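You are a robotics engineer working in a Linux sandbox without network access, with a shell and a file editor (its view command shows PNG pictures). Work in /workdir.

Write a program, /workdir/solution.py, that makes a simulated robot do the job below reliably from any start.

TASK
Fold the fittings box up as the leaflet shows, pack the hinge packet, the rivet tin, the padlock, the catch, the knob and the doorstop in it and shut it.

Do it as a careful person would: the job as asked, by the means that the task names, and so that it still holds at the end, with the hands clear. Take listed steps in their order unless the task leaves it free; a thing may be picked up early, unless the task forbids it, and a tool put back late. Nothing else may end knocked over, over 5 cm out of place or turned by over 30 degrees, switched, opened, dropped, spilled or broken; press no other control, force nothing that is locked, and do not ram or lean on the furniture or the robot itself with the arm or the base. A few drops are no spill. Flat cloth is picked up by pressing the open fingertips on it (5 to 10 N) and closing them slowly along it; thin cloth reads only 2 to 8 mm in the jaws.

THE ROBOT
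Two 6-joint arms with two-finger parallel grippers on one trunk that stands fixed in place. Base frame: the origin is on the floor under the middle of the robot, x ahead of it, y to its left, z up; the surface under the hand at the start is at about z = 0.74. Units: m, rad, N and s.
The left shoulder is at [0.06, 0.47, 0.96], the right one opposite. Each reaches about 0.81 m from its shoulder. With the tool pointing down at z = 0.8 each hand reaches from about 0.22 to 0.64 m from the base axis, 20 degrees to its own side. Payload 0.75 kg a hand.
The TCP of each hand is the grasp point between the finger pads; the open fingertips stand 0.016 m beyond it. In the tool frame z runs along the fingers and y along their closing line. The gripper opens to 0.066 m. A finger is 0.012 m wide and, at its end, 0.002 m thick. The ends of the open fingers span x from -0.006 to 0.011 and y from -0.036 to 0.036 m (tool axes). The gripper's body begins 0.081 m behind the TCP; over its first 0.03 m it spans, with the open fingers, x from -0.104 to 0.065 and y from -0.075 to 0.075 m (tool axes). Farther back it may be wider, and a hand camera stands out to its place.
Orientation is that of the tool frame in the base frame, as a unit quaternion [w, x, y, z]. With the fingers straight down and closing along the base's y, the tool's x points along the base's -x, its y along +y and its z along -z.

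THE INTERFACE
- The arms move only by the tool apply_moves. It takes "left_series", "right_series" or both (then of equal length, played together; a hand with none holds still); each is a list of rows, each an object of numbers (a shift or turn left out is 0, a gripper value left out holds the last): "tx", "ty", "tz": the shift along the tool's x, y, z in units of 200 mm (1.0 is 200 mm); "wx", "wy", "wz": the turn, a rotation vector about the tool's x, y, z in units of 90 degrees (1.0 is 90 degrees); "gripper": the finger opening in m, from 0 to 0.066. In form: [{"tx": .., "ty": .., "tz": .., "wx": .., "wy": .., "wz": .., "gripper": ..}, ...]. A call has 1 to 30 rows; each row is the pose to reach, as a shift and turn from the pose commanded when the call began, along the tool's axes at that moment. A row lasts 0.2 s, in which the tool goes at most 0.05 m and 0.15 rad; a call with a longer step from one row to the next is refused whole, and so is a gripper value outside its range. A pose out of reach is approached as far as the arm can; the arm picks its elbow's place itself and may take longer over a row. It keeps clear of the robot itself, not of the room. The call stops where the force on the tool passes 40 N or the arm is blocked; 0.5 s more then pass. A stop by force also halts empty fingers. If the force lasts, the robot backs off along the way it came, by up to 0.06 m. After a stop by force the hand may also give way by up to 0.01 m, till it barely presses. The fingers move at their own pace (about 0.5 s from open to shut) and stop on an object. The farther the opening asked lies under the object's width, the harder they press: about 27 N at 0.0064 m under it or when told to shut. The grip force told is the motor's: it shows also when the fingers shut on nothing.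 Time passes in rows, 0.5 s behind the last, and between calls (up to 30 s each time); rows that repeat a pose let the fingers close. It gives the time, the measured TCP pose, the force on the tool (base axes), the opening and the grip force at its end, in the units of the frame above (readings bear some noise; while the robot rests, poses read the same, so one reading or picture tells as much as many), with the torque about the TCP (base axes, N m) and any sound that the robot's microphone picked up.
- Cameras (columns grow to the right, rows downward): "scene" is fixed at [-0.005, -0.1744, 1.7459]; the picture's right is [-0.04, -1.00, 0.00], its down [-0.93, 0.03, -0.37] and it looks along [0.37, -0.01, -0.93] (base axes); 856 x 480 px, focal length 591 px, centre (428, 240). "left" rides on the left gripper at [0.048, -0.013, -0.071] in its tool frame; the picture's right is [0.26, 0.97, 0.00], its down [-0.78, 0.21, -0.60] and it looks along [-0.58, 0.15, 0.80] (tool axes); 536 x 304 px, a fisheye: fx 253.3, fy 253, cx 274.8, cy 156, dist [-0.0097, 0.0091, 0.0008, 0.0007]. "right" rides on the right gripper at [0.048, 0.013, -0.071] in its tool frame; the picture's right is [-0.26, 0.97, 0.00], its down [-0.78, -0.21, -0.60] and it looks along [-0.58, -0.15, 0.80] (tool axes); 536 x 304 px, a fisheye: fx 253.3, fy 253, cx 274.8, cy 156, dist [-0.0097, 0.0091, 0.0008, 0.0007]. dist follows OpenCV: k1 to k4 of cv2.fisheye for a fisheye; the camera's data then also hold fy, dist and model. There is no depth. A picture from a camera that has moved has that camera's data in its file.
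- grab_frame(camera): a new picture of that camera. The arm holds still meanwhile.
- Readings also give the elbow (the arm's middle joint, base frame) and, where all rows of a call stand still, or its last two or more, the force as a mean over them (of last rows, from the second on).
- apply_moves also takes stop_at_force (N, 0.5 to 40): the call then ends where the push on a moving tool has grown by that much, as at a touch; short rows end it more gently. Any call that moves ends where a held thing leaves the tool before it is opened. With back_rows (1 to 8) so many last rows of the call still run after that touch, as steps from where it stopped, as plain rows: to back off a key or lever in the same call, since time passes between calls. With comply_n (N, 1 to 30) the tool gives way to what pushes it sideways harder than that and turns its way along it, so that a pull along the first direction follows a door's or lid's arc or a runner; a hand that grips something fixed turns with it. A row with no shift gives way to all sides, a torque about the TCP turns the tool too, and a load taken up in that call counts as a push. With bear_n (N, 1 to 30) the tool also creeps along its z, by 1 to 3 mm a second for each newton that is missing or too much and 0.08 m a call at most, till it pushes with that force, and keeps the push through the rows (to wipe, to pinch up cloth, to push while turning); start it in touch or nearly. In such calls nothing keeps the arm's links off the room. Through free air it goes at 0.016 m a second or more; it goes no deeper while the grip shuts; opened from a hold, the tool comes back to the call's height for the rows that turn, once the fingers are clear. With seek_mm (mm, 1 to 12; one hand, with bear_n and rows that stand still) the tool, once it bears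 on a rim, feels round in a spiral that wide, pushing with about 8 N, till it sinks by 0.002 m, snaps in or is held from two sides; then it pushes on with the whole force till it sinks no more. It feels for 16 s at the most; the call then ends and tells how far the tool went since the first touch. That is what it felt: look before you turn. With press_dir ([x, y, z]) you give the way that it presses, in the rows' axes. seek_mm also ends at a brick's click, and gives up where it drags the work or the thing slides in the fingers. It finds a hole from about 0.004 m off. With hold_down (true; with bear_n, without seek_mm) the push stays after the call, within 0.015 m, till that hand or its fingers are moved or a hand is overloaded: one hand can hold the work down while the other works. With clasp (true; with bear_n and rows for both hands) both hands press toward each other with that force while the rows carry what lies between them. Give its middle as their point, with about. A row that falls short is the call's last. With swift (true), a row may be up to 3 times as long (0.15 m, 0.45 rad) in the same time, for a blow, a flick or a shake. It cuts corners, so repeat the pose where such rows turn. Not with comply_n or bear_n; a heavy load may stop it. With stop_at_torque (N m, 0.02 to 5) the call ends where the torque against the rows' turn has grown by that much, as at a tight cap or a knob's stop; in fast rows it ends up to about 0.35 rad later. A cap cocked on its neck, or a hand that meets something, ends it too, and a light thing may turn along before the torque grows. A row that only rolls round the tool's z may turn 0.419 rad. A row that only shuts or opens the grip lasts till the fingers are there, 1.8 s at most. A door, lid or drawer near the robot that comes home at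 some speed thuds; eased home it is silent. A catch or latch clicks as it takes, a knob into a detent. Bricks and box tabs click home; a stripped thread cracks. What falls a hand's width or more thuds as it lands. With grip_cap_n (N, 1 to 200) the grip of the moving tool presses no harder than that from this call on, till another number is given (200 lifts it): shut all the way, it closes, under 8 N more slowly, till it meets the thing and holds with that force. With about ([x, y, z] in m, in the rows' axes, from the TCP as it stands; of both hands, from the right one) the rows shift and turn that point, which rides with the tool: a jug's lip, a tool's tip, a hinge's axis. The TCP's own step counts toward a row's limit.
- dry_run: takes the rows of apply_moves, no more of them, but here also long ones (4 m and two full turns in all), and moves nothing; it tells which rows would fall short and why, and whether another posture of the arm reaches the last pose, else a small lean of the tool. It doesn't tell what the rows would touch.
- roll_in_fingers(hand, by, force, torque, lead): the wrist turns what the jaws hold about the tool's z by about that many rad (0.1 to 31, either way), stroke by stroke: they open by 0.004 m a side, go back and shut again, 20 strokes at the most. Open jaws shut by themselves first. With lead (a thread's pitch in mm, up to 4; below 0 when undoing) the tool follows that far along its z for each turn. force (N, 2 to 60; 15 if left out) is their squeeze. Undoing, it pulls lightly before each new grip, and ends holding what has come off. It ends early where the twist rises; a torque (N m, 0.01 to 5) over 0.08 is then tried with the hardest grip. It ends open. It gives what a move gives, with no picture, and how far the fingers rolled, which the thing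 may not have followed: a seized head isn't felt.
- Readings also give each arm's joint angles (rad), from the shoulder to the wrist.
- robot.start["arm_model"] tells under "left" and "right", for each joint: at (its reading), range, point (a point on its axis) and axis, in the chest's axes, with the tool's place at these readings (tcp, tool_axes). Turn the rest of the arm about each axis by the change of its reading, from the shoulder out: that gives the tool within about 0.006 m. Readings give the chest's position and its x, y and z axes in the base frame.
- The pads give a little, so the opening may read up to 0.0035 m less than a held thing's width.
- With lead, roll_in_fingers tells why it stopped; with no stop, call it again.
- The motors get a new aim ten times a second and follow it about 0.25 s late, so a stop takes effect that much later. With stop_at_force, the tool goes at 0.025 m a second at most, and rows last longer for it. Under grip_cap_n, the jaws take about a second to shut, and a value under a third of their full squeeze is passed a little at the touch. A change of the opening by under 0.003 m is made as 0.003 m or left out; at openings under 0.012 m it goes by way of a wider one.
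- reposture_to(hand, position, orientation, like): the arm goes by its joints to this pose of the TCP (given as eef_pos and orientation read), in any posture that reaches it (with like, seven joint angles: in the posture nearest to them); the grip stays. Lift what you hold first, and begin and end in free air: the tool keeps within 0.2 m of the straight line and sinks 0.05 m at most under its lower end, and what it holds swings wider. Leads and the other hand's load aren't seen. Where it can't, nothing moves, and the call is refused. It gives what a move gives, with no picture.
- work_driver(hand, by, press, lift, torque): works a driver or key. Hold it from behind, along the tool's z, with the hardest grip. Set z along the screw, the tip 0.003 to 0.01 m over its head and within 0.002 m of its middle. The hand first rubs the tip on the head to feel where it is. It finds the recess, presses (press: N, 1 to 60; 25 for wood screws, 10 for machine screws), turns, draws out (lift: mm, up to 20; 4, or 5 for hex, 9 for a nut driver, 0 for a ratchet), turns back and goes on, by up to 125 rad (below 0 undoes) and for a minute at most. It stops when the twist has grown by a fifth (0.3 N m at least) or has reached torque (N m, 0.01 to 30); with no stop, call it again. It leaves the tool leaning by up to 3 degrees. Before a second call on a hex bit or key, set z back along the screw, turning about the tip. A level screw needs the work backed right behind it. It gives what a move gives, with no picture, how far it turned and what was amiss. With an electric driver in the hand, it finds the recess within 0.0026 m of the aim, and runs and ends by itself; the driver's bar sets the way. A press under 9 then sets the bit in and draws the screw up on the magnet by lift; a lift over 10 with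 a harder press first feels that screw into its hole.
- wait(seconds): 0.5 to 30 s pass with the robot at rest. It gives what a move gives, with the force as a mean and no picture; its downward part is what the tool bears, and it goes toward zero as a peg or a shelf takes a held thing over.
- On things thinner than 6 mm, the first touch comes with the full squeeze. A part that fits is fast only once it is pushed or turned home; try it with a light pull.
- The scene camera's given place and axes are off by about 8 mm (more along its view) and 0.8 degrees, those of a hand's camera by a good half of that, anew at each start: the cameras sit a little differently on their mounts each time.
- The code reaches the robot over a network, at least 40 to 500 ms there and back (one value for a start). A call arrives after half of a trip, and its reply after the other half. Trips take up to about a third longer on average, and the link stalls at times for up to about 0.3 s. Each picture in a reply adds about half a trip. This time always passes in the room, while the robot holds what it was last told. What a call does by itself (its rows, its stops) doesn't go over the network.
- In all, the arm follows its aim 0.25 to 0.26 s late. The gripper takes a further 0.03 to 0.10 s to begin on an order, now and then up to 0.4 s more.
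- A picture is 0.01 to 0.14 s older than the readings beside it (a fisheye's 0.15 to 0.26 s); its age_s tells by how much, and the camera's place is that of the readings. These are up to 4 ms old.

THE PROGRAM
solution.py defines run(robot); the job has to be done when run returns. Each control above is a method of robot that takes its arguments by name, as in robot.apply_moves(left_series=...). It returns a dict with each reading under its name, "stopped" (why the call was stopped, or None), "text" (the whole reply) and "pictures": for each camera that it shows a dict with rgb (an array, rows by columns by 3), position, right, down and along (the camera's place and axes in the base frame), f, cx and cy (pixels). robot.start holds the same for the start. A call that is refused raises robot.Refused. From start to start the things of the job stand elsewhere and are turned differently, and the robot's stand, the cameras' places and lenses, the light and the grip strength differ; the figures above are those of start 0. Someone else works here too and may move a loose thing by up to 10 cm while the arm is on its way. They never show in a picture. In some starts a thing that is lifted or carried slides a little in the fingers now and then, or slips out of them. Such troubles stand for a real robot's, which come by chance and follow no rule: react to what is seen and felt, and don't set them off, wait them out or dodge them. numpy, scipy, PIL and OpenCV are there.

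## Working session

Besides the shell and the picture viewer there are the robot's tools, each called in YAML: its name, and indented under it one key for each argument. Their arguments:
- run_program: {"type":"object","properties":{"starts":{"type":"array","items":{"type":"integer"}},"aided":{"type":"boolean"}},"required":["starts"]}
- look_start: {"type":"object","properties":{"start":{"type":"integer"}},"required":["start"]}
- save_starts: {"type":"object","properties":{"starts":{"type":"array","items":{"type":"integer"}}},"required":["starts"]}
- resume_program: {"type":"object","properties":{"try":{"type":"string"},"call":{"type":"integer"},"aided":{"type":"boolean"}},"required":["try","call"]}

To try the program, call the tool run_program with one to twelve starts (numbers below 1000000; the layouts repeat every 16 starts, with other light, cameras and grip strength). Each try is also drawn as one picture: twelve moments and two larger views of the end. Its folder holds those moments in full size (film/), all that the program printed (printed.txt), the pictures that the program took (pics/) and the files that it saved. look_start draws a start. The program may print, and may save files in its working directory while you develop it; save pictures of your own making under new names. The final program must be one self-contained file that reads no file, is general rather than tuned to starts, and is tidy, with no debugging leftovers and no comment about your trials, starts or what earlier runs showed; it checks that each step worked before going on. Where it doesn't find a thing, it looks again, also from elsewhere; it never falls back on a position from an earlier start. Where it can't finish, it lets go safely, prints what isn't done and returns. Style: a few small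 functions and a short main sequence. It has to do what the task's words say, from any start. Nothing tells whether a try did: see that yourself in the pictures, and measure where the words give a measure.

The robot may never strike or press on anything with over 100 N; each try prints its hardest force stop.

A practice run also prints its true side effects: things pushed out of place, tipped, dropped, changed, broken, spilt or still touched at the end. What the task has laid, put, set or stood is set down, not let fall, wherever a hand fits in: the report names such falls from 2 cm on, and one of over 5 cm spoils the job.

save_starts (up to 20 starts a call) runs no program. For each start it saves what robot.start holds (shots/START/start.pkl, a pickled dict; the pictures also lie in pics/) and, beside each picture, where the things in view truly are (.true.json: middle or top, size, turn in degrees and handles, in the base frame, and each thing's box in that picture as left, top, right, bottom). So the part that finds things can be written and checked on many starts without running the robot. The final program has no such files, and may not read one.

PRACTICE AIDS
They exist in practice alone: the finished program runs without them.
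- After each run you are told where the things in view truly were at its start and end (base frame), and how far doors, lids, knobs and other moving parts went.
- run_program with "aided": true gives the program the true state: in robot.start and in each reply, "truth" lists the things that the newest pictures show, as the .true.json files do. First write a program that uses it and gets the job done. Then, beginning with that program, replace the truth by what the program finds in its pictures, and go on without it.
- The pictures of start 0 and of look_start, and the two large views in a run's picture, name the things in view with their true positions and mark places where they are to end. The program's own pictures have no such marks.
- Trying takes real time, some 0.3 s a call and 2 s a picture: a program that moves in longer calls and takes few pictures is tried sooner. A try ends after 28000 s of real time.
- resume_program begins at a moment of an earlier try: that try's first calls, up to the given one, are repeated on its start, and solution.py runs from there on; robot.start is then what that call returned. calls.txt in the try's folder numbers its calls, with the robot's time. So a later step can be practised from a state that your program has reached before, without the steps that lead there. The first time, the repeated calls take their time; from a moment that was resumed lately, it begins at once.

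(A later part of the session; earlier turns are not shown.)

```bash
cd /workdir; ls; ls dev; wc -l dev/*.py; cat dev/kin.py; cat dev/ctl.py
```

```text
dev
pics
runs
shots
solution.py
start0
tmp
__pycache__
an10.py
an10b.py
an10c.py
cal.pkl
ctl.py
data.py
fric.py
job.py
kin.py
mos.py
p.sh
reach.py
rect.py
stiff.py
tops.py
vis.py
zoom.py
   21 dev/an10.py
   32 dev/an10b.py
   40 dev/an10c.py
  174 dev/ctl.py
   19 dev/data.py
   26 dev/fric.py
  242 dev/job.py
   44 dev/kin.py
   24 dev/mos.py
   26 dev/reach.py
   16 dev/rect.py
   16 dev/stiff.py
   16 dev/tops.py
  129 dev/vis.py
   15 dev/zoom.py
  840 total
import numpy as np, json, time
from scipy.spatial.transform import Rotation as Rot
import cv2
np.set_printoptions(suppress=True,linewidth=200)
def q2R(q): return Rot.from_quat([q[1],q[2],q[3],q[0]]).as_matrix()
def R2q(R):
    q=Rot.from_matrix(R).as_quat(); return [float(q[3]),float(q[0]),float(q[1]),float(q[2])]
def rv(v): return cv2.Rodrigues(np.asarray(v,float))[0]
def logR(R): return Rot.from_matrix(R).as_rotvec()
DOWN=np.diag([-1.,1,-1])
def Rx(a): return rv([np.radians(a),0,0])
def Ry(a): return rv([0,np.radians(a),0])
def Rz(a): return rv([0,0,np.radians(a)])
J=[0,1,3,4,5,6]
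def tool(az,tilt,roll=0):
    """fingers lean by tilt toward azimuth az; roll about the fingers"""
    return Rz(az)@Ry(-tilt)@DOWN@Rz(roll)
UPPER,FORE,HAND,BEND=0.30594,0.3,0.1997,0.1974
LIM=np.array([[-3.054,3.054],[-1.815,1.221],[0.035,3.106],[-3.054,3.054],[-1.832,2.199],[-3.054,3.054]])
def rot(i,a):
    c,s=np.cos(a),np.sin(a); R=np.eye(3); j,k=(i+1)%3,(i+2)%3; R[j,j]=R[k,k]=c; R[k,j]=s; R[j,k]=-s; return R
CT=np.array([[0,0,1.],[0,1,0],[-1,0,0]])
class Kin:
    def __init__(s,name):
        s.M=np.diag([1,-1. if name=='left' else 1,1]); s.S=s.M@np.array([0.06,-0.47,0.96])
    def fk(s,q,full=False):
        Z=rot(2,q[0]); e=Z@rot(1,q[1]+BEND)[:,2]*UPPER; F=Z@rot(1,q[1]+q[2]-np.pi/2); w=e+F[:,0]*FORE
        F4=F@rot(0,q[3]); R=F4@rot(1,q[4])@rot(0,q[5])@CT; p=w+R[:,2]*HAND; M=s.M
        if not full: return s.S+M@p,M@R@M
        ax=np.array([[0,0,1],Z[:,1],Z[:,1],F[:,0],F4[:,1],R[:,2]]); pt=np.array([0*e,0*e,e,w,w,w])
        Jm=np.vstack([M@np.cross(ax,p-pt).T,np.linalg.det(M)*M@ax.T])
        return s.S+M@p,M@R@M,Jm,s.S+pt@M
    def ik(s,p,R,near=None):
        R=s.M@R@s.M; w=s.M@(p-s.S)-R[:,2]*HAND; d=np.linalg.norm(w); err=max(0,d-(UPPER+FORE-0.002)); d-=err
        q1=np.arctan2(w[1],w[0]); a=np.arctan2(np.hypot(w[0],w[1]),w[2])-np.arccos((UPPER**2+d*d-FORE**2)/(2*UPPER*d))
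        q2=a-BEND; q3=np.pi-np.arccos((UPPER**2+FORE**2-d*d)/(2*UPPER*FORE))+BEND
        L=(rot(2,q1)@rot(1,q2+q3-np.pi/2)).T@R@CT.T
        q=np.array([q1,q2,q3,np.arctan2(L[1,0],-L[2,0]),np.arccos(np.clip(L[0,0],-1,1)),np.arctan2(L[0,1],L[0,2])])
        if near is not None:
            alt=q*[1,1,1,1,-1,1]+[0,0,0,np.pi,0,np.pi]; best=[]
            for c in(q,alt):
                c=near+(c-near+np.pi)%(2*np.pi)-np.pi; best.append((np.abs(c-near).sum(),c))
            q=min(best,key=lambda t:t[0])[1]
        return q,err+max(0,(LIM[:,0]-q).max(),(q-LIM[:,1]).max())
from kin import *
import pickle,re
TIP=np.array([0.0035,0,0.0175])
FRIC=np.array([3,14,8,4,4,4])*1e-3
STIFF=np.array([73,230,250,15,37,12.])
def A(*v): return np.array(v,float)
BODY=np.array([(0,41,-15,14),(0,-41,-15,14),(0,45,-50,26),(0,-45,-50,26),(0,-55,-95,26),(0,-20,-95,28),(0,20,-95,28),(0,55,-95,26),(-78,0,-100,34),(-45,0,-105,28),(50,0,-80,24),(0,0,-135,38),(0,0,-170,35)])/1000
def balls(a,q):
    p,R,_,P=a.kin.fk(q,True); c=BODY[:,:3].copy(); c[:4,1]-=np.sign(c[:4,1])*(0.033-a.width/2)
    return np.vstack([np.c_[c@R.T+p,BODY[:,3]],[np.r_[P[3]+(P[2]-P[3])*t,0.04] for t in(0,0.2,0.4,0.6)]])
def gap(a,b): return (np.linalg.norm(a[:,None,:3]-b[None,:,:3],axis=2)-a[:,None,3]-b[None,:,3]).min()
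class Arm:
    def __init__(s,name,start):
        s.name=name; s.kin=Kin(name); s.off=np.zeros(6)
        s.read(start); s.cmd=(s.p.copy(),s.R.copy()); s.qd=s.q.copy(); s.qc=s.q.copy(); s.dir=np.zeros(6); s.bias=np.zeros(6); s.grip=s.width
        s.aim=(s.tip,s.R); s.push=np.zeros(3); s.load=np.zeros(6)
    def read(s,r):
        s.qr=np.array(r[s.name+'_joint angles'])[J]; s.pr=np.array(r[s.name+'_eef_pos']); s.Rr=q2R(r[s.name+'_orientation'])
        s.q=s.qr+s.off; s.p,s.R=s.kin.fk(s.q); s.p=s.p+s.pr-s.kin.fk(s.qr)[0]
        s.width=r[s.name+'_grip_width']; s.tip=s.p+s.R@TIP; s.F=np.array(r[s.name+'_wrist_force'])
    def sync(s):
        s.cmd=(s.pr.copy(),s.Rr.copy()); s.qd=s.q.copy(); s.aim=(s.tip,s.R); s.push=np.zeros(3); s.load=np.zeros(6)
    def sag(s,q):
        p,R,Jm,P=s.kin.fk(q,True)
        return -Jm[2]*A(0,0.034,0.021,0,0,0)
    def step(s,tip,R,F=None):
        q,e=s.kin.ik(tip-R@TIP,R,s.qd)
        if e>1e-3: print('IK FAIL',s.name,np.round(tip,3),round(e,4),np.round(q,2))
        return s.stepq(q,F)
    def stepq(s,q,F=None):
        if F is not None: s.push=F
        p,R,Jm,_=s.kin.fk(q,True); load=Jm.T@np.r_[s.push,np.cross(R@TIP,s.push)]/STIFF
        s.dir=np.clip(s.dir+(q-s.qd+load-s.load)/0.003,-1,1); s.qd=q; s.load=load
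        s.qc=q-s.off-s.sag(q)+FRIC*s.dir+s.bias+load
        return s.kin.fk(s.qc)
class Bot:
    def __init__(s,robot):
        s.r=robot; s.last=robot.start; s.log=[]; s.truth={}; s.n=-1
        s.arm={h:Arm(h,robot.start) for h in('left','right')}; s.L=s.arm['left']; s.R=s.arm['right']; s.take(robot.start,'start')
    def loadcal(s):
        CAL=pickle.load(open('/workdir/dev/cal.pkl','rb')); key=np.round(s.r.start['left_eef_pos'],4).tolist()
        import glob,os
        n=int(os.getcwd().split('start')[-1]) if 'start' in os.getcwd() else None
        for run in glob.glob('/workdir/runs/010_*'):
            if np.allclose(pickle.load(open(run+'/log.pkl','rb'))[1][0]['left']['p'],key,atol=3e-4): n=int(run.split('start')[-1])
        print('calibration of start',n)
        for h,a in s.arm.items():
            c=CAL[n,h]; a.off=c['off']; a.pc=c['pc']; a.Rc=c['Rc']; a.read(s.last); a.qd=a.q.copy(); a.aim=(a.tip,a.R)
    def ckpt(s,name,**extra):
        pickle.dump((s.arm,s.n,s.truth,extra),open(f'ck_{name}.pkl','wb')); print(f'CKPT {name} call {s.n}')
    def restore(s,run,name):
        import glob
        s.arm,s.n,tr,extra=pickle.load(open(glob.glob(f'/workdir/runs/{run}*')[0]+f'/ck_{name}.pkl','rb')); s.L=s.arm['left']; s.R=s.arm['right']
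        s.truth={**tr,**s.truth}; return extra
    def take(s,r,tag):
        s.n+=1
        if 'time_s' in r:
            s.last=r
            for a in s.arm.values(): a.read(r)
        for t in r.get('truth',[]): s.truth[t['name'].replace('fittings box ','')]=t
        s.log.append(dict(tag=tag,t=s.last['time_s'],truth=dict(s.truth),**{h:dict(q=a.q,qd=a.qd,qc=a.qc,dir=a.dir,p=a.p,R=a.R,F=a.F,M=s.last[h+'_moment'],w=a.width) for h,a in s.arm.items()}))
        for l in r['text'].split('\n'):
            if not l.startswith(('left_','right_','chest','time_s','left joints','right joints','taken')): print('   !!',l[:300])
        return r
    def rep(s,h,tip,R,like=None):
        a=s.arm[h]; tip=np.array(tip,float); R0=R; q,e=a.kin.ik(tip-R@TIP,R); p,R=a.kin.fk(q-a.off)
        if like is None: like=q-a.off
        kw={} if like is None else dict(like=[float(x) for x in np.insert(like,2,0)])
        s.take(s.r.reposture_to(hand=h,position=list(map(float,p)),orientation=R2q(R),**kw),'rep')
        a.cmd=(p,R); a.qd=a.q.copy(); a.aim=(tip,R0); a.bias=np.zeros(6); a.dir=np.zeros(6)
    def move(s,paths,step=0.025,turn=0.11,hold=0,**kw):
        """paths: {hand:[(tip,R[,grip]),...]} of equal length"""
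        n=max(len(p) for p in paths.values()); seq={h:[] for h in paths}
        for k in range(n):
            m=1; seg={}
            for h,path in paths.items():
                a=s.arm[h]; w=path[min(k,len(path)-1)]; p0,R0=a.aim
                seg[h]=(p0,R0,np.array(w[0],float)-p0,logR(R0.T@w[1]),a.push,np.array(w[3],float) if len(w)>3 else np.zeros(3))
                m=max(m,int(np.ceil(np.linalg.norm(seg[h][2])/step)),int(np.ceil(np.linalg.norm(seg[h][3])/turn)),int(np.ceil(np.linalg.norm(seg[h][5]-a.push)/6)))
                a.aim=(np.array(w[0],float),w[1])
                if len(w)>2: a.grip=w[2]
            for h,(p0,R0,d,w,F0,F1) in seg.items():
                for i in range(1,m+1): seq[h].append(s.arm[h].step(p0+d*i/m,R0@rv(w*i/m),F0+(F1-F0)*i/m)+(s.arm[h].grip,))
        for h in seq: seq[h]+=seq[h][-1:]*hold
        return s.play(seq,**kw)
    def movej(s,goals,hold=0):
        Q={}; n=1
        for h,w in goals.items():
            a=s.arm[h]; q,e=a.kin.ik(np.array(w[0])-w[1]@TIP,w[1]); assert e<1e-2,(h,q,e)
            Q[h]=(a.qd,q-a.qd); a.aim=(np.array(w[0],float),w[1])
            if len(w)>2: a.grip=w[2]
            P=[a.kin.fk(a.qd+(q-a.qd)*t) for t in np.linspace(0,1,13)]
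            n=max([n]+[int(np.ceil(12*max(np.linalg.norm(x[0]-y[0])/0.03,np.linalg.norm(logR(x[1].T@y[1]))/0.11))) for x,y in zip(P,P[1:])]+[int(np.abs(q-a.qd).max()/0.2)])
        return s.play({h:[s.arm[h].stepq(q0+d*min(1,i/n))+(s.arm[h].grip,) for i in range(1,n+1+hold)] for h,(q0,d) in Q.items()})
    def play(s,seq,tag='move',carry=False,**kw):
        n=len(next(iter(seq.values())))
        Q={h:[a.kin.ik(p,R)[0]+a.off-a.load for p,R,_ in seq[h]] if h in seq else [a.q]*n for h,a in s.arm.items()}
        g=min(gap(balls(s.L,x),balls(s.R,y)) for x,y in zip(Q['left'],Q['right']))
        if g<-0.003: print('   near',round(g*1000),'call',s.n+1)
        k=0
        while k<n:
            args={}
            for h,poses in seq.items():
                p0,R0=s.arm[h].cmd; rows=[]
                for p,R,g in poses[k:k+30]:
                    v=np.r_[R0.T@(p-p0)/0.2,logR(R0.T@R)/(np.pi/2),np.clip(g,0,0.066)]
                    rows.append(dict(zip(('tx','ty','tz','wx','wy','wz','gripper'),map(float,v))))
                args[h+'_series']=rows; s.arm[h].cmd=(p,R)
            r=s.take(s.r.apply_moves(**args,**kw),tag)
            if 'left the tool' in (r['stopped'] or '') and not carry:
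                for h,a in s.arm.items():
                    seq.setdefault(h,[a.cmd+(a.grip,)]*n); a.cmd=(a.pr.copy(),a.Rr.copy())
                k+=max(0,int(re.search(r'row (\d+)',r['text']).group(1))-1); continue
            k+=30
            if 'now the measured one' in r['text']:
                for h in s.arm: s.arm[h].sync()
                if 'stop_at_force' in kw or 'left the tool' in r['text']: return r
            if r['stopped'] or 'out of reach' in r['text']: s.save(); raise RuntimeError('stopped')
        return r
    def settle(s,hands,tol=0.001,n=3):
        for i in range(n):
            seq={}
            for h in hands:
                a=s.arm[h]; e=a.qd-a.q
                if np.linalg.norm(a.tip-a.aim[0])<tol: continue
                d=np.where(abs(e)>0.0015,np.sign(e),a.dir)
                a.bias=a.bias+np.where(abs(e)>0.0015,e*np.where(d*a.dir>0.5,1,0.5),0); a.dir=d
                seq[h]=[a.step(*a.aim)+(a.grip,)]
            if not seq: break
            s.play(seq,tag='settle')
    def touch(s,h,d=A(0,0,-1),far=0.02,dz=0.002):
        a=s.arm[h]; 
        for i in range(int(far/dz)):
            s.move({h:[(a.aim[0]+d*dz,a.aim[1])]},step=dz/2+1e-6)
            lag=(a.aim[0]-a.tip)@d
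            if i==0: lag0=lag; F0=-a.F@d
            if lag-lag0>0.0015 and -a.F@d-F0>5: return
    def pic(s,c):
        r=s.take(s.r.grab_frame(camera=c),'pic'); s.log[-1]['cam']=c; return r['pictures'][c]
    def wait(s,t=0.5): return s.take(s.r.wait(seconds=t),'wait')
    def save(s): pickle.dump((s.r.start['arm_model'],s.log),open('log.pkl','wb'))
    def look(s):
        b=s.truth['fittings box']; c=np.array(b['centre']); c[2]=0.74
        s.frame=c,Rz(b['yaw']-180)
    def boxframe(s): return s.frame
    def show(s,tag,names=(),hands=('left','right')):
        c,B=s.boxframe(); b=s.truth['fittings box']
        o=f"{tag:10s} t={s.last['time_s']:.0f} box {b['centre'][0]*1000:.0f},{b['centre'][1]*1000:.0f},{b['centre'][2]*1000-741:.0f} {b['yaw']:.0f}/{b['tilt']} |"
        for h in hands:
            a=s.arm[h]; o+=f" {h[0]} {np.round(1000*B.T@(a.tip-c)).astype(int)} e{np.round(1000*B.T@(a.tip-a.aim[0])).astype(int)}"
        print(o,' '.join(f"{''.join(w[0] for w in n.split())}={s.truth[n]['now']:.0f}" for n in names if n in s.truth))
    def P(s,u,v,z):
        c,B=s.boxframe(); return c+B@A(u,v,z)/1000
    def O(s,az,tilt,roll=0): return s.boxframe()[1]@tool(az,tilt,roll)
    def fing(s,pt,R,w,side=None):
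        """pose that puts one finger's tip (the lower one if side is None) at pt"""
        if side is None: side=-np.sign(R[2,1])
        return (pt-R[:,1]*side*(w/2+0.0005),R,w)
    def fpos(s,h,side=None):
        a=s.arm[h]; c,B=s.boxframe()
        if side is None: side=-np.sign(a.R[2,1])
        return np.round(1000*B.T@(a.tip+a.R[:,1]*side*(a.width/2+0.0005)-c),1)
    def shift(s,h,u,v,z,**kw):
        a=s.arm[h]; return s.move({h:[(a.aim[0]+s.boxframe()[1]@A(u,v,z)/1000,a.aim[1])]},**kw)
PARK={'left':(A(0.33,0.42,0.98),tool(-20,5)),'right':(A(0.33,-0.42,0.98),tool(20,5))}
def corner(R,w,side):
    """lowest corner of a finger's tip, from the middle of the tips"""
    return R@A(-0.0045*np.sign(R[2,0]),side*w/2,0)
def at(pt,R,w,side,F=(0,0,0)): return (pt-corner(R,w,side),R,w,np.array(F,float))
def cpos(b,h,side):
    a=b.arm[h]; c,B=b.boxframe(); return np.round(1000*B.T@(a.tip+corner(a.R,a.width,side)-c),1)
def tr(b,*names):
    t=b.truth['fittings box']
    return ' '.join(f"{''.join(w[0] for w in n.split())}={b.truth[n]['now']:.0f}" for n in names if n in b.truth)+f" box {t['centre'][0]*1000:.0f},{t['centre'][1]*1000:.0f},{t['yaw']:.0f}/{t['tilt']}"
```

```bash
cd /workdir; cat dev/vis.py; cat dev/data.py; cat solution.py
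```

```text
from kin import *
def A(*v): return np.array(v,float)
TH=0.003
def mirror(half): return half+[(-u,v) for u,v in half[::-1]]
def flip(poly,su,sv): 
    p=[(u*su,v*sv) for u,v in poly]; return p if su*sv>0 else p[::-1]
EAR=[(99.4,70.7),(145.9,70.7),(145.9,110),(136,129.7),(99.4,129.7)]
WING=[(92.3,-131),(92.3,-257),(135.5,-241),(135.5,-178),(121,-152.5),(112,-142.5),(101,-134)]
SIDE=[(96.4,-70.7),(147.8,-70.7),(147.8,70.7),(96.4,70.7)]
SLOT=[(35,65.2),(35,69.7),(71,69.7),(71,65.2)]
# name: parent, hinge point, hinge axis, outline (counter-clockwise)
PANELS={'base':(None,(0,0),(1,0),mirror([(96.4,-74.1),(96.4,74.1)])),
 'front':('base',(0,74.1),(1,0),mirror([(97.7,74.1),(97.7,125.2)])),
 'top':('front',(0,125.2),(1,0),mirror([(93.7,125.2),(93.7,131.9)])),
 'inner':('top',(0,131.9),(1,0),mirror([(93.7,131.9),(90.8,180),(71,180),(69,183),(38,183),(36,180)])),
 'back':('base',(0,-74.1),(-1,0),mirror([(96.3,-125),(96.3,-74.1)])),
 'lid':('back',(0,-125),(-1,0),mirror([(92.3,-263.3),(92.3,-125)])),
 'flap':('lid',(0,-263.3),(-1,0),mirror([(75.7,-306.1),(87.7,-263.3)]))}
for s,n in((1,'far'),(-1,'near')):
    PANELS[n]=('base',(96.4*s,0),(0,-s),flip(SIDE,s,1))
    PANELS[n+'_fear']=(n,(0,70.7),(1,0),flip(EAR,s,1))
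    PANELS[n+'_bear']=(n,(0,-70.7),(-1,0),flip(EAR,s,-1))
    PANELS[n+'_wing']=('lid',(92.3*s,0),(0,-s),flip(WING,s,1))
NAMES=list(PANELS)
TRUE={'front':'front wall','top':'wall top','inner':'inner wall','back':'back wall','lid':'lid','flap':'lid flap','far':'left side','near':'right side','far_fear':'left front ear','near_fear':'right front ear','far_bear':'left back ear','near_bear':'right back ear','far_wing':'left lid wing','near_wing':'right lid wing'}
def inside(poly,pts):
    x,y=pts[:,0,None],pts[:,1,None]; a=poly; b=np.roll(poly,-1,0)
    with np.errstate(divide='ignore',invalid='ignore'):
        return (((a[:,1]>y)!=(b[:,1]>y))&(x<a[:,0]+(y-a[:,1])*(b[:,0]-a[:,0])/(b[:,1]-a[:,1]))).sum(1)%2==1
POLY={n:np.array(p[3],float)/1000 for n,p in PANELS.items()}
def cut_edges(gap=0.004):
    P=[];T=[];I=[];S=[]
    for i,n in enumerate(NAMES):
        loops=[POLY[n]]+([np.array(flip(SLOT,s,1))/1000 for s in(1,-1)] if n=='base' else [])
        for li,poly in enumerate(loops):
            for si,(a,b) in enumerate(zip(poly,np.roll(poly,-1,0))):
                L=np.linalg.norm(b-a); m=int(L/gap)
                if m<2: continue
                t=(b-a)/L; p=a+(b-a)*((np.arange(m)+0.5)/m)[:,None]
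                out=p+A(t[1],-t[0])*0.0003
                free=~np.any([inside(POLY[k],out) for k in NAMES if k!=n],0)
                P+=list(p[free]); T+=[t]*free.sum(); I+=[i]*free.sum(); S+=[(n,li,si)]*free.sum()
    return np.c_[P,np.zeros(len(P))],np.c_[T,np.zeros(len(P))],np.array(I),S
EP,ET,EI,ES=cut_edges()
def frames(ang):
    """each panel's place in the box frame (origin: middle of the base, half way through the card)"""
    F={}
    for n,(par,pt,ax,_) in PANELS.items():
        if par is None: F[n]=(np.eye(3),np.zeros(3)); continue
        R=rv(A(*ax,0)*np.radians(ang.get(n,0))); p=A(*pt,0)/1000; R0,t0=F[par]
        F[n]=(R0@R,t0+R0@(p-R@p))
    return np.array([F[n][0] for n in NAMES]),np.array([F[n][1] for n in NAMES])
class Cam:
    def __init__(s,pic):
        s.pic=pic; s.rgb=pic['rgb']; s.pos=np.array(pic['position'],float)
        u,_,v=np.linalg.svd(np.array([pic['right'],pic['down'],pic['along']],float).T); s.R=u@v
        s.f=A(pic['f'],pic.get('fy',pic['f'])); s.c=A(pic['cx'],pic['cy'])-0.5; s.k=pic.get('dist')
        g=s.rgb.astype(np.float32); s.log=cv2.GaussianBlur(np.log(g[...,0]*0.55+g[...,1]*0.45+12),(0,0),0.7)
        s.ok=np.ones(s.log.shape,np.uint8)
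    def px(s,X):
        if s.k is None: return X[...,:2]/np.maximum(X[...,2:],1e-3)*s.f+s.c
        r=np.linalg.norm(X[...,:2],axis=-1,keepdims=True)+1e-12; t=np.arctan2(r,X[...,2:]); k=s.k; t2=t*t
        return X[...,:2]/r*t*(1+t2*(k[0]+t2*(k[1]+t2*(k[2]+t2*k[3]))))*s.f+s.c
    def ray(s,uv):
        m=(np.asarray(uv,float)-s.c)/s.f
        if s.k is None: d=np.concatenate([m,np.ones_like(m[...,:1])],-1); return d/np.linalg.norm(d,axis=-1,keepdims=True)
        r=np.linalg.norm(m,axis=-1,keepdims=True)+1e-12; t=r.copy(); k=s.k
        for i in range(6): t2=t*t; t=r/(1+t2*(k[0]+t2*(k[1]+t2*(k[2]+t2*k[3]))))
        return np.concatenate([m/r*np.sin(t),np.cos(t)],-1)
    def sample(s,img,uv,mode=cv2.INTER_LINEAR):
        uv=uv.astype(np.float32)
        if uv.ndim==2: return cv2.remap(img,uv[None,:,0],uv[None,:,1],mode)[0]
        return cv2.remap(img,uv[...,0],uv[...,1],mode)
def visible(ang,eye):
    """the cut edges of the faces that the eye (box frame) sees"""
    R,t=frames(ang); e=np.einsum('kji,kj->ki',R,eye-t); side=np.sign(e[:,2])
    loc=EP+np.outer(side[EI],A(0,0,TH/2)); X=np.einsum('nij,nj->ni',R[EI],loc)+t[EI]
    see=np.abs(e[EI,2])>0.12*np.linalg.norm(X-eye,axis=1)
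    for k,n in enumerate(NAMES):
        l=(X-t[k])@R[k]; h=side[k]*TH/2; across=(EI!=k)&((l[:,2]-h)*side[k]<-0.0005)&see
        if across.any():
            l=l[across]; hit=l+(e[k]-l)*((h-l[:,2])/(e[k,2]-l[:,2]))[:,None]
            see[np.flatnonzero(across)[inside(POLY[n],hit)]]=False
    idx=np.flatnonzero(see); return idx,loc[idx]
def place(ang,idx,loc):
    R,t=frames(ang); return np.einsum('nij,nj->ni',R[EI[idx]],loc)+t[EI[idx]]
def profiles(cam,uv,nrm,reach,w=1.0):
    k=np.arange(-reach-2,reach+2.01,0.5); g=uv[:,None]+nrm[:,None]*k[None,:,None]; tan=nrm[:,None,::-1]*A(-1,1)
    v=sum(cam.sample(cam.log,g+tan*d) for d in(-1.2,0,1.2))/3; ok=cam.sample(cam.ok,g,cv2.INTER_NEAREST)>0
    s=(v[:,2:-6]+v[:,3:-5]-v[:,5:-3]-v[:,6:-2])/2
    return k[4:-4],np.where(ok[:,:-8]&ok[:,8:],s,0)
def peaks(k,s):
    a,b,c=s[:,:-2],s[:,1:-1],s[:,2:]
    pk=(b>=a)&(b>c)&(b>0.035)&(a!=0)&(c!=0)
    off=k[1:-1]+0.25*(a-c)/np.minimum(a-2*b+c,-1e-6)
    return np.where(pk,off,0),np.where(pk,np.minimum(b,0.2)/0.2,0)
def anneal(model,x,sig,cam_of,scales):
    """model(x)-> (project(x)->uv, normals); fits x to edges"""
def fit_cam(cam,R,p,ang,scales=(24,16,10,6,4,2.5,1.5,1),prior=(0.02,0.1),free=()):
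    """R,p: camera's axes and place in the box frame"""
    R0,p0=R,p; x=np.zeros(6+len(free)); sig=np.r_[[prior[0]]*3,[prior[1]]*3,[15]*len(free)]
    def state(x): return R0@rv(x[3:6]),p0+x[:3],{**ang,**{n:ang.get(n,0)+d for n,d in zip(free,x[6:])}}
    def proj(x,idx,loc):
        R,p,a=state(x); return cam.px((place(a,idx,loc)-p)@R)
    for sc in scales:
        R,p,a=state(x); idx,loc=visible(a,p); uv=proj(x,idx,loc)
        keep=cam.sample(cam.ok,uv,cv2.INTER_NEAREST)>0; idx,loc,uv=idx[keep],loc[keep],uv[keep]
        d=proj(x,idx,loc+ET[idx]*1e-4)-uv; nrm=d[:,::-1]*A(1,-1); nrm/=np.linalg.norm(nrm,axis=1,keepdims=True)
        out=proj(x,idx,loc+ET[idx][:,[1,0,2]]*A(1,-1,0)*1e-4)-uv; nrm*=np.sign((out*nrm).sum(1))[:,None]
        dens=np.minimum(np.linalg.norm(d,axis=1)*40/3,1)
        Jm=np.stack([((proj(x+np.eye(len(x))[j]*sig[j]*1e-3,idx,loc)-uv)*nrm).sum(1)*1e3 for j in range(len(x))],1)
        off,st=peaks(*profiles(cam,uv,nrm,int(2*sc+2))); dx=np.zeros(len(x))
        for it in range(5):
            r=off-(Jm@dx)[:,None]; w=st**2*np.exp(-0.5*(r/sc)**2); W=w.sum(1); m=(w*off).sum(1)/(W+1e-9)
            wt=W/(W+0.25)*dens/(sc**2*2)
            H=Jm.T@(Jm*wt[:,None])+np.eye(len(x)); dx=np.linalg.solve(H,Jm.T@(wt*m)-x/sig)
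        x=x+dx*sig
    res=m-Jm@dx; good=W>0.2
    return state(x)+(dict(idx=idx,loc=loc,uv=uv,nrm=nrm,res=res,good=good,sd=np.sqrt(np.diag(np.linalg.inv(H)))*sig,scale=np.abs((out*nrm).sum(1))/1e-4),)
def loadpic(f):
    d=json.load(open(f[:-3]+'json')); d['rgb']=cv2.imread(f)[...,::-1].copy(); return d
def dark_mask(cam):
    g=cv2.GaussianBlur(cam.rgb.astype(np.float32),(0,0),1.5); top=np.percentile(g[...,0],85)
    m=(g[...,0]<0.28*top).astype(np.uint8); m=cv2.morphologyEx(m,cv2.MORPH_OPEN,np.ones((9,9),np.uint8))
    cam.ok=1-cv2.dilate(m,np.ones((7,7),np.uint8))
def draw(cam,info,k=2):
    im=cv2.resize(cam.rgb[...,::-1],None,fx=k,fy=k,interpolation=cv2.INTER_CUBIC).copy()
    for p,g in zip(info['uv'],info['good']): cv2.circle(im,tuple(((p+0.5)*k-0.5).round().astype(int).tolist()),1,(0,255,0) if g else(0,0,255),-1)
    return im
import sys,glob,pickle; sys.path.insert(0,'/workdir/dev')
from vis import *
CAL=pickle.load(open('/workdir/dev/cal.pkl','rb'))
def load(run):
    d=glob.glob(f'/workdir/runs/{run}*')[0]; n=int(d.split('start')[-1]); am,log=pickle.load(open(d+'/log.pkl','rb'))
    L=[(i,l) for i,l in enumerate(log) if l['tag']=='pic']; fs=[f for f in sorted(glob.glob(d+'/pics/*.png')) if '/000_' not in f][-len(L):]; out=[]
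    for (i,l),f in zip(L,fs):
        h=l['cam']
        if h=='scene': continue
        c=CAL[n,h]; s=l[h]; b=l['truth']['fittings box']; o=np.array(b['centre']); o[2]=0.7415
        out.append(dict(f=f,h=h,p=s['p']+s['R']@c['pc'],R=s['R']@c['Rc'],box=A(o[0],o[1],np.radians((b['yaw'])%360-180)),tilt=b['tilt'],z=b['centre'][2],
            ang={k:l['truth'][v]['now'] for k,v in TRUE.items() if v in l['truth']},fresh=[k for k,v in TRUE.items() if v in l['truth'] and l['truth'][v] is not log[i-1]['truth'].get(v)],state={k:l[k] for k in('left','right')}))
    return out
if __name__=='__main__':
    for r in sorted(glob.glob('/workdir/runs/0[2-5]*/log.pkl')):
        r=r.split('/')[-2][:3]
        try: D=load(r)
        except Exception as e: print(r,'x'); continue
        print(r,len(D),' '.join(f"{k}={D[-1]['ang'][k]:.0f}" for k in D[-1]['ang'] if abs(D[-1]['ang'][k])>3) if D else '')
import sys; sys.path.insert(0,'/workdir/dev')
from job import *
def run(robot):
    b=Bot(robot); b.__dict__.update(b.restore('055','half')); g=b.g
    tuck(b,g); park(b,'left','right'); b.pic('scene'); st(b,'end',*LID)
    b.save()
```

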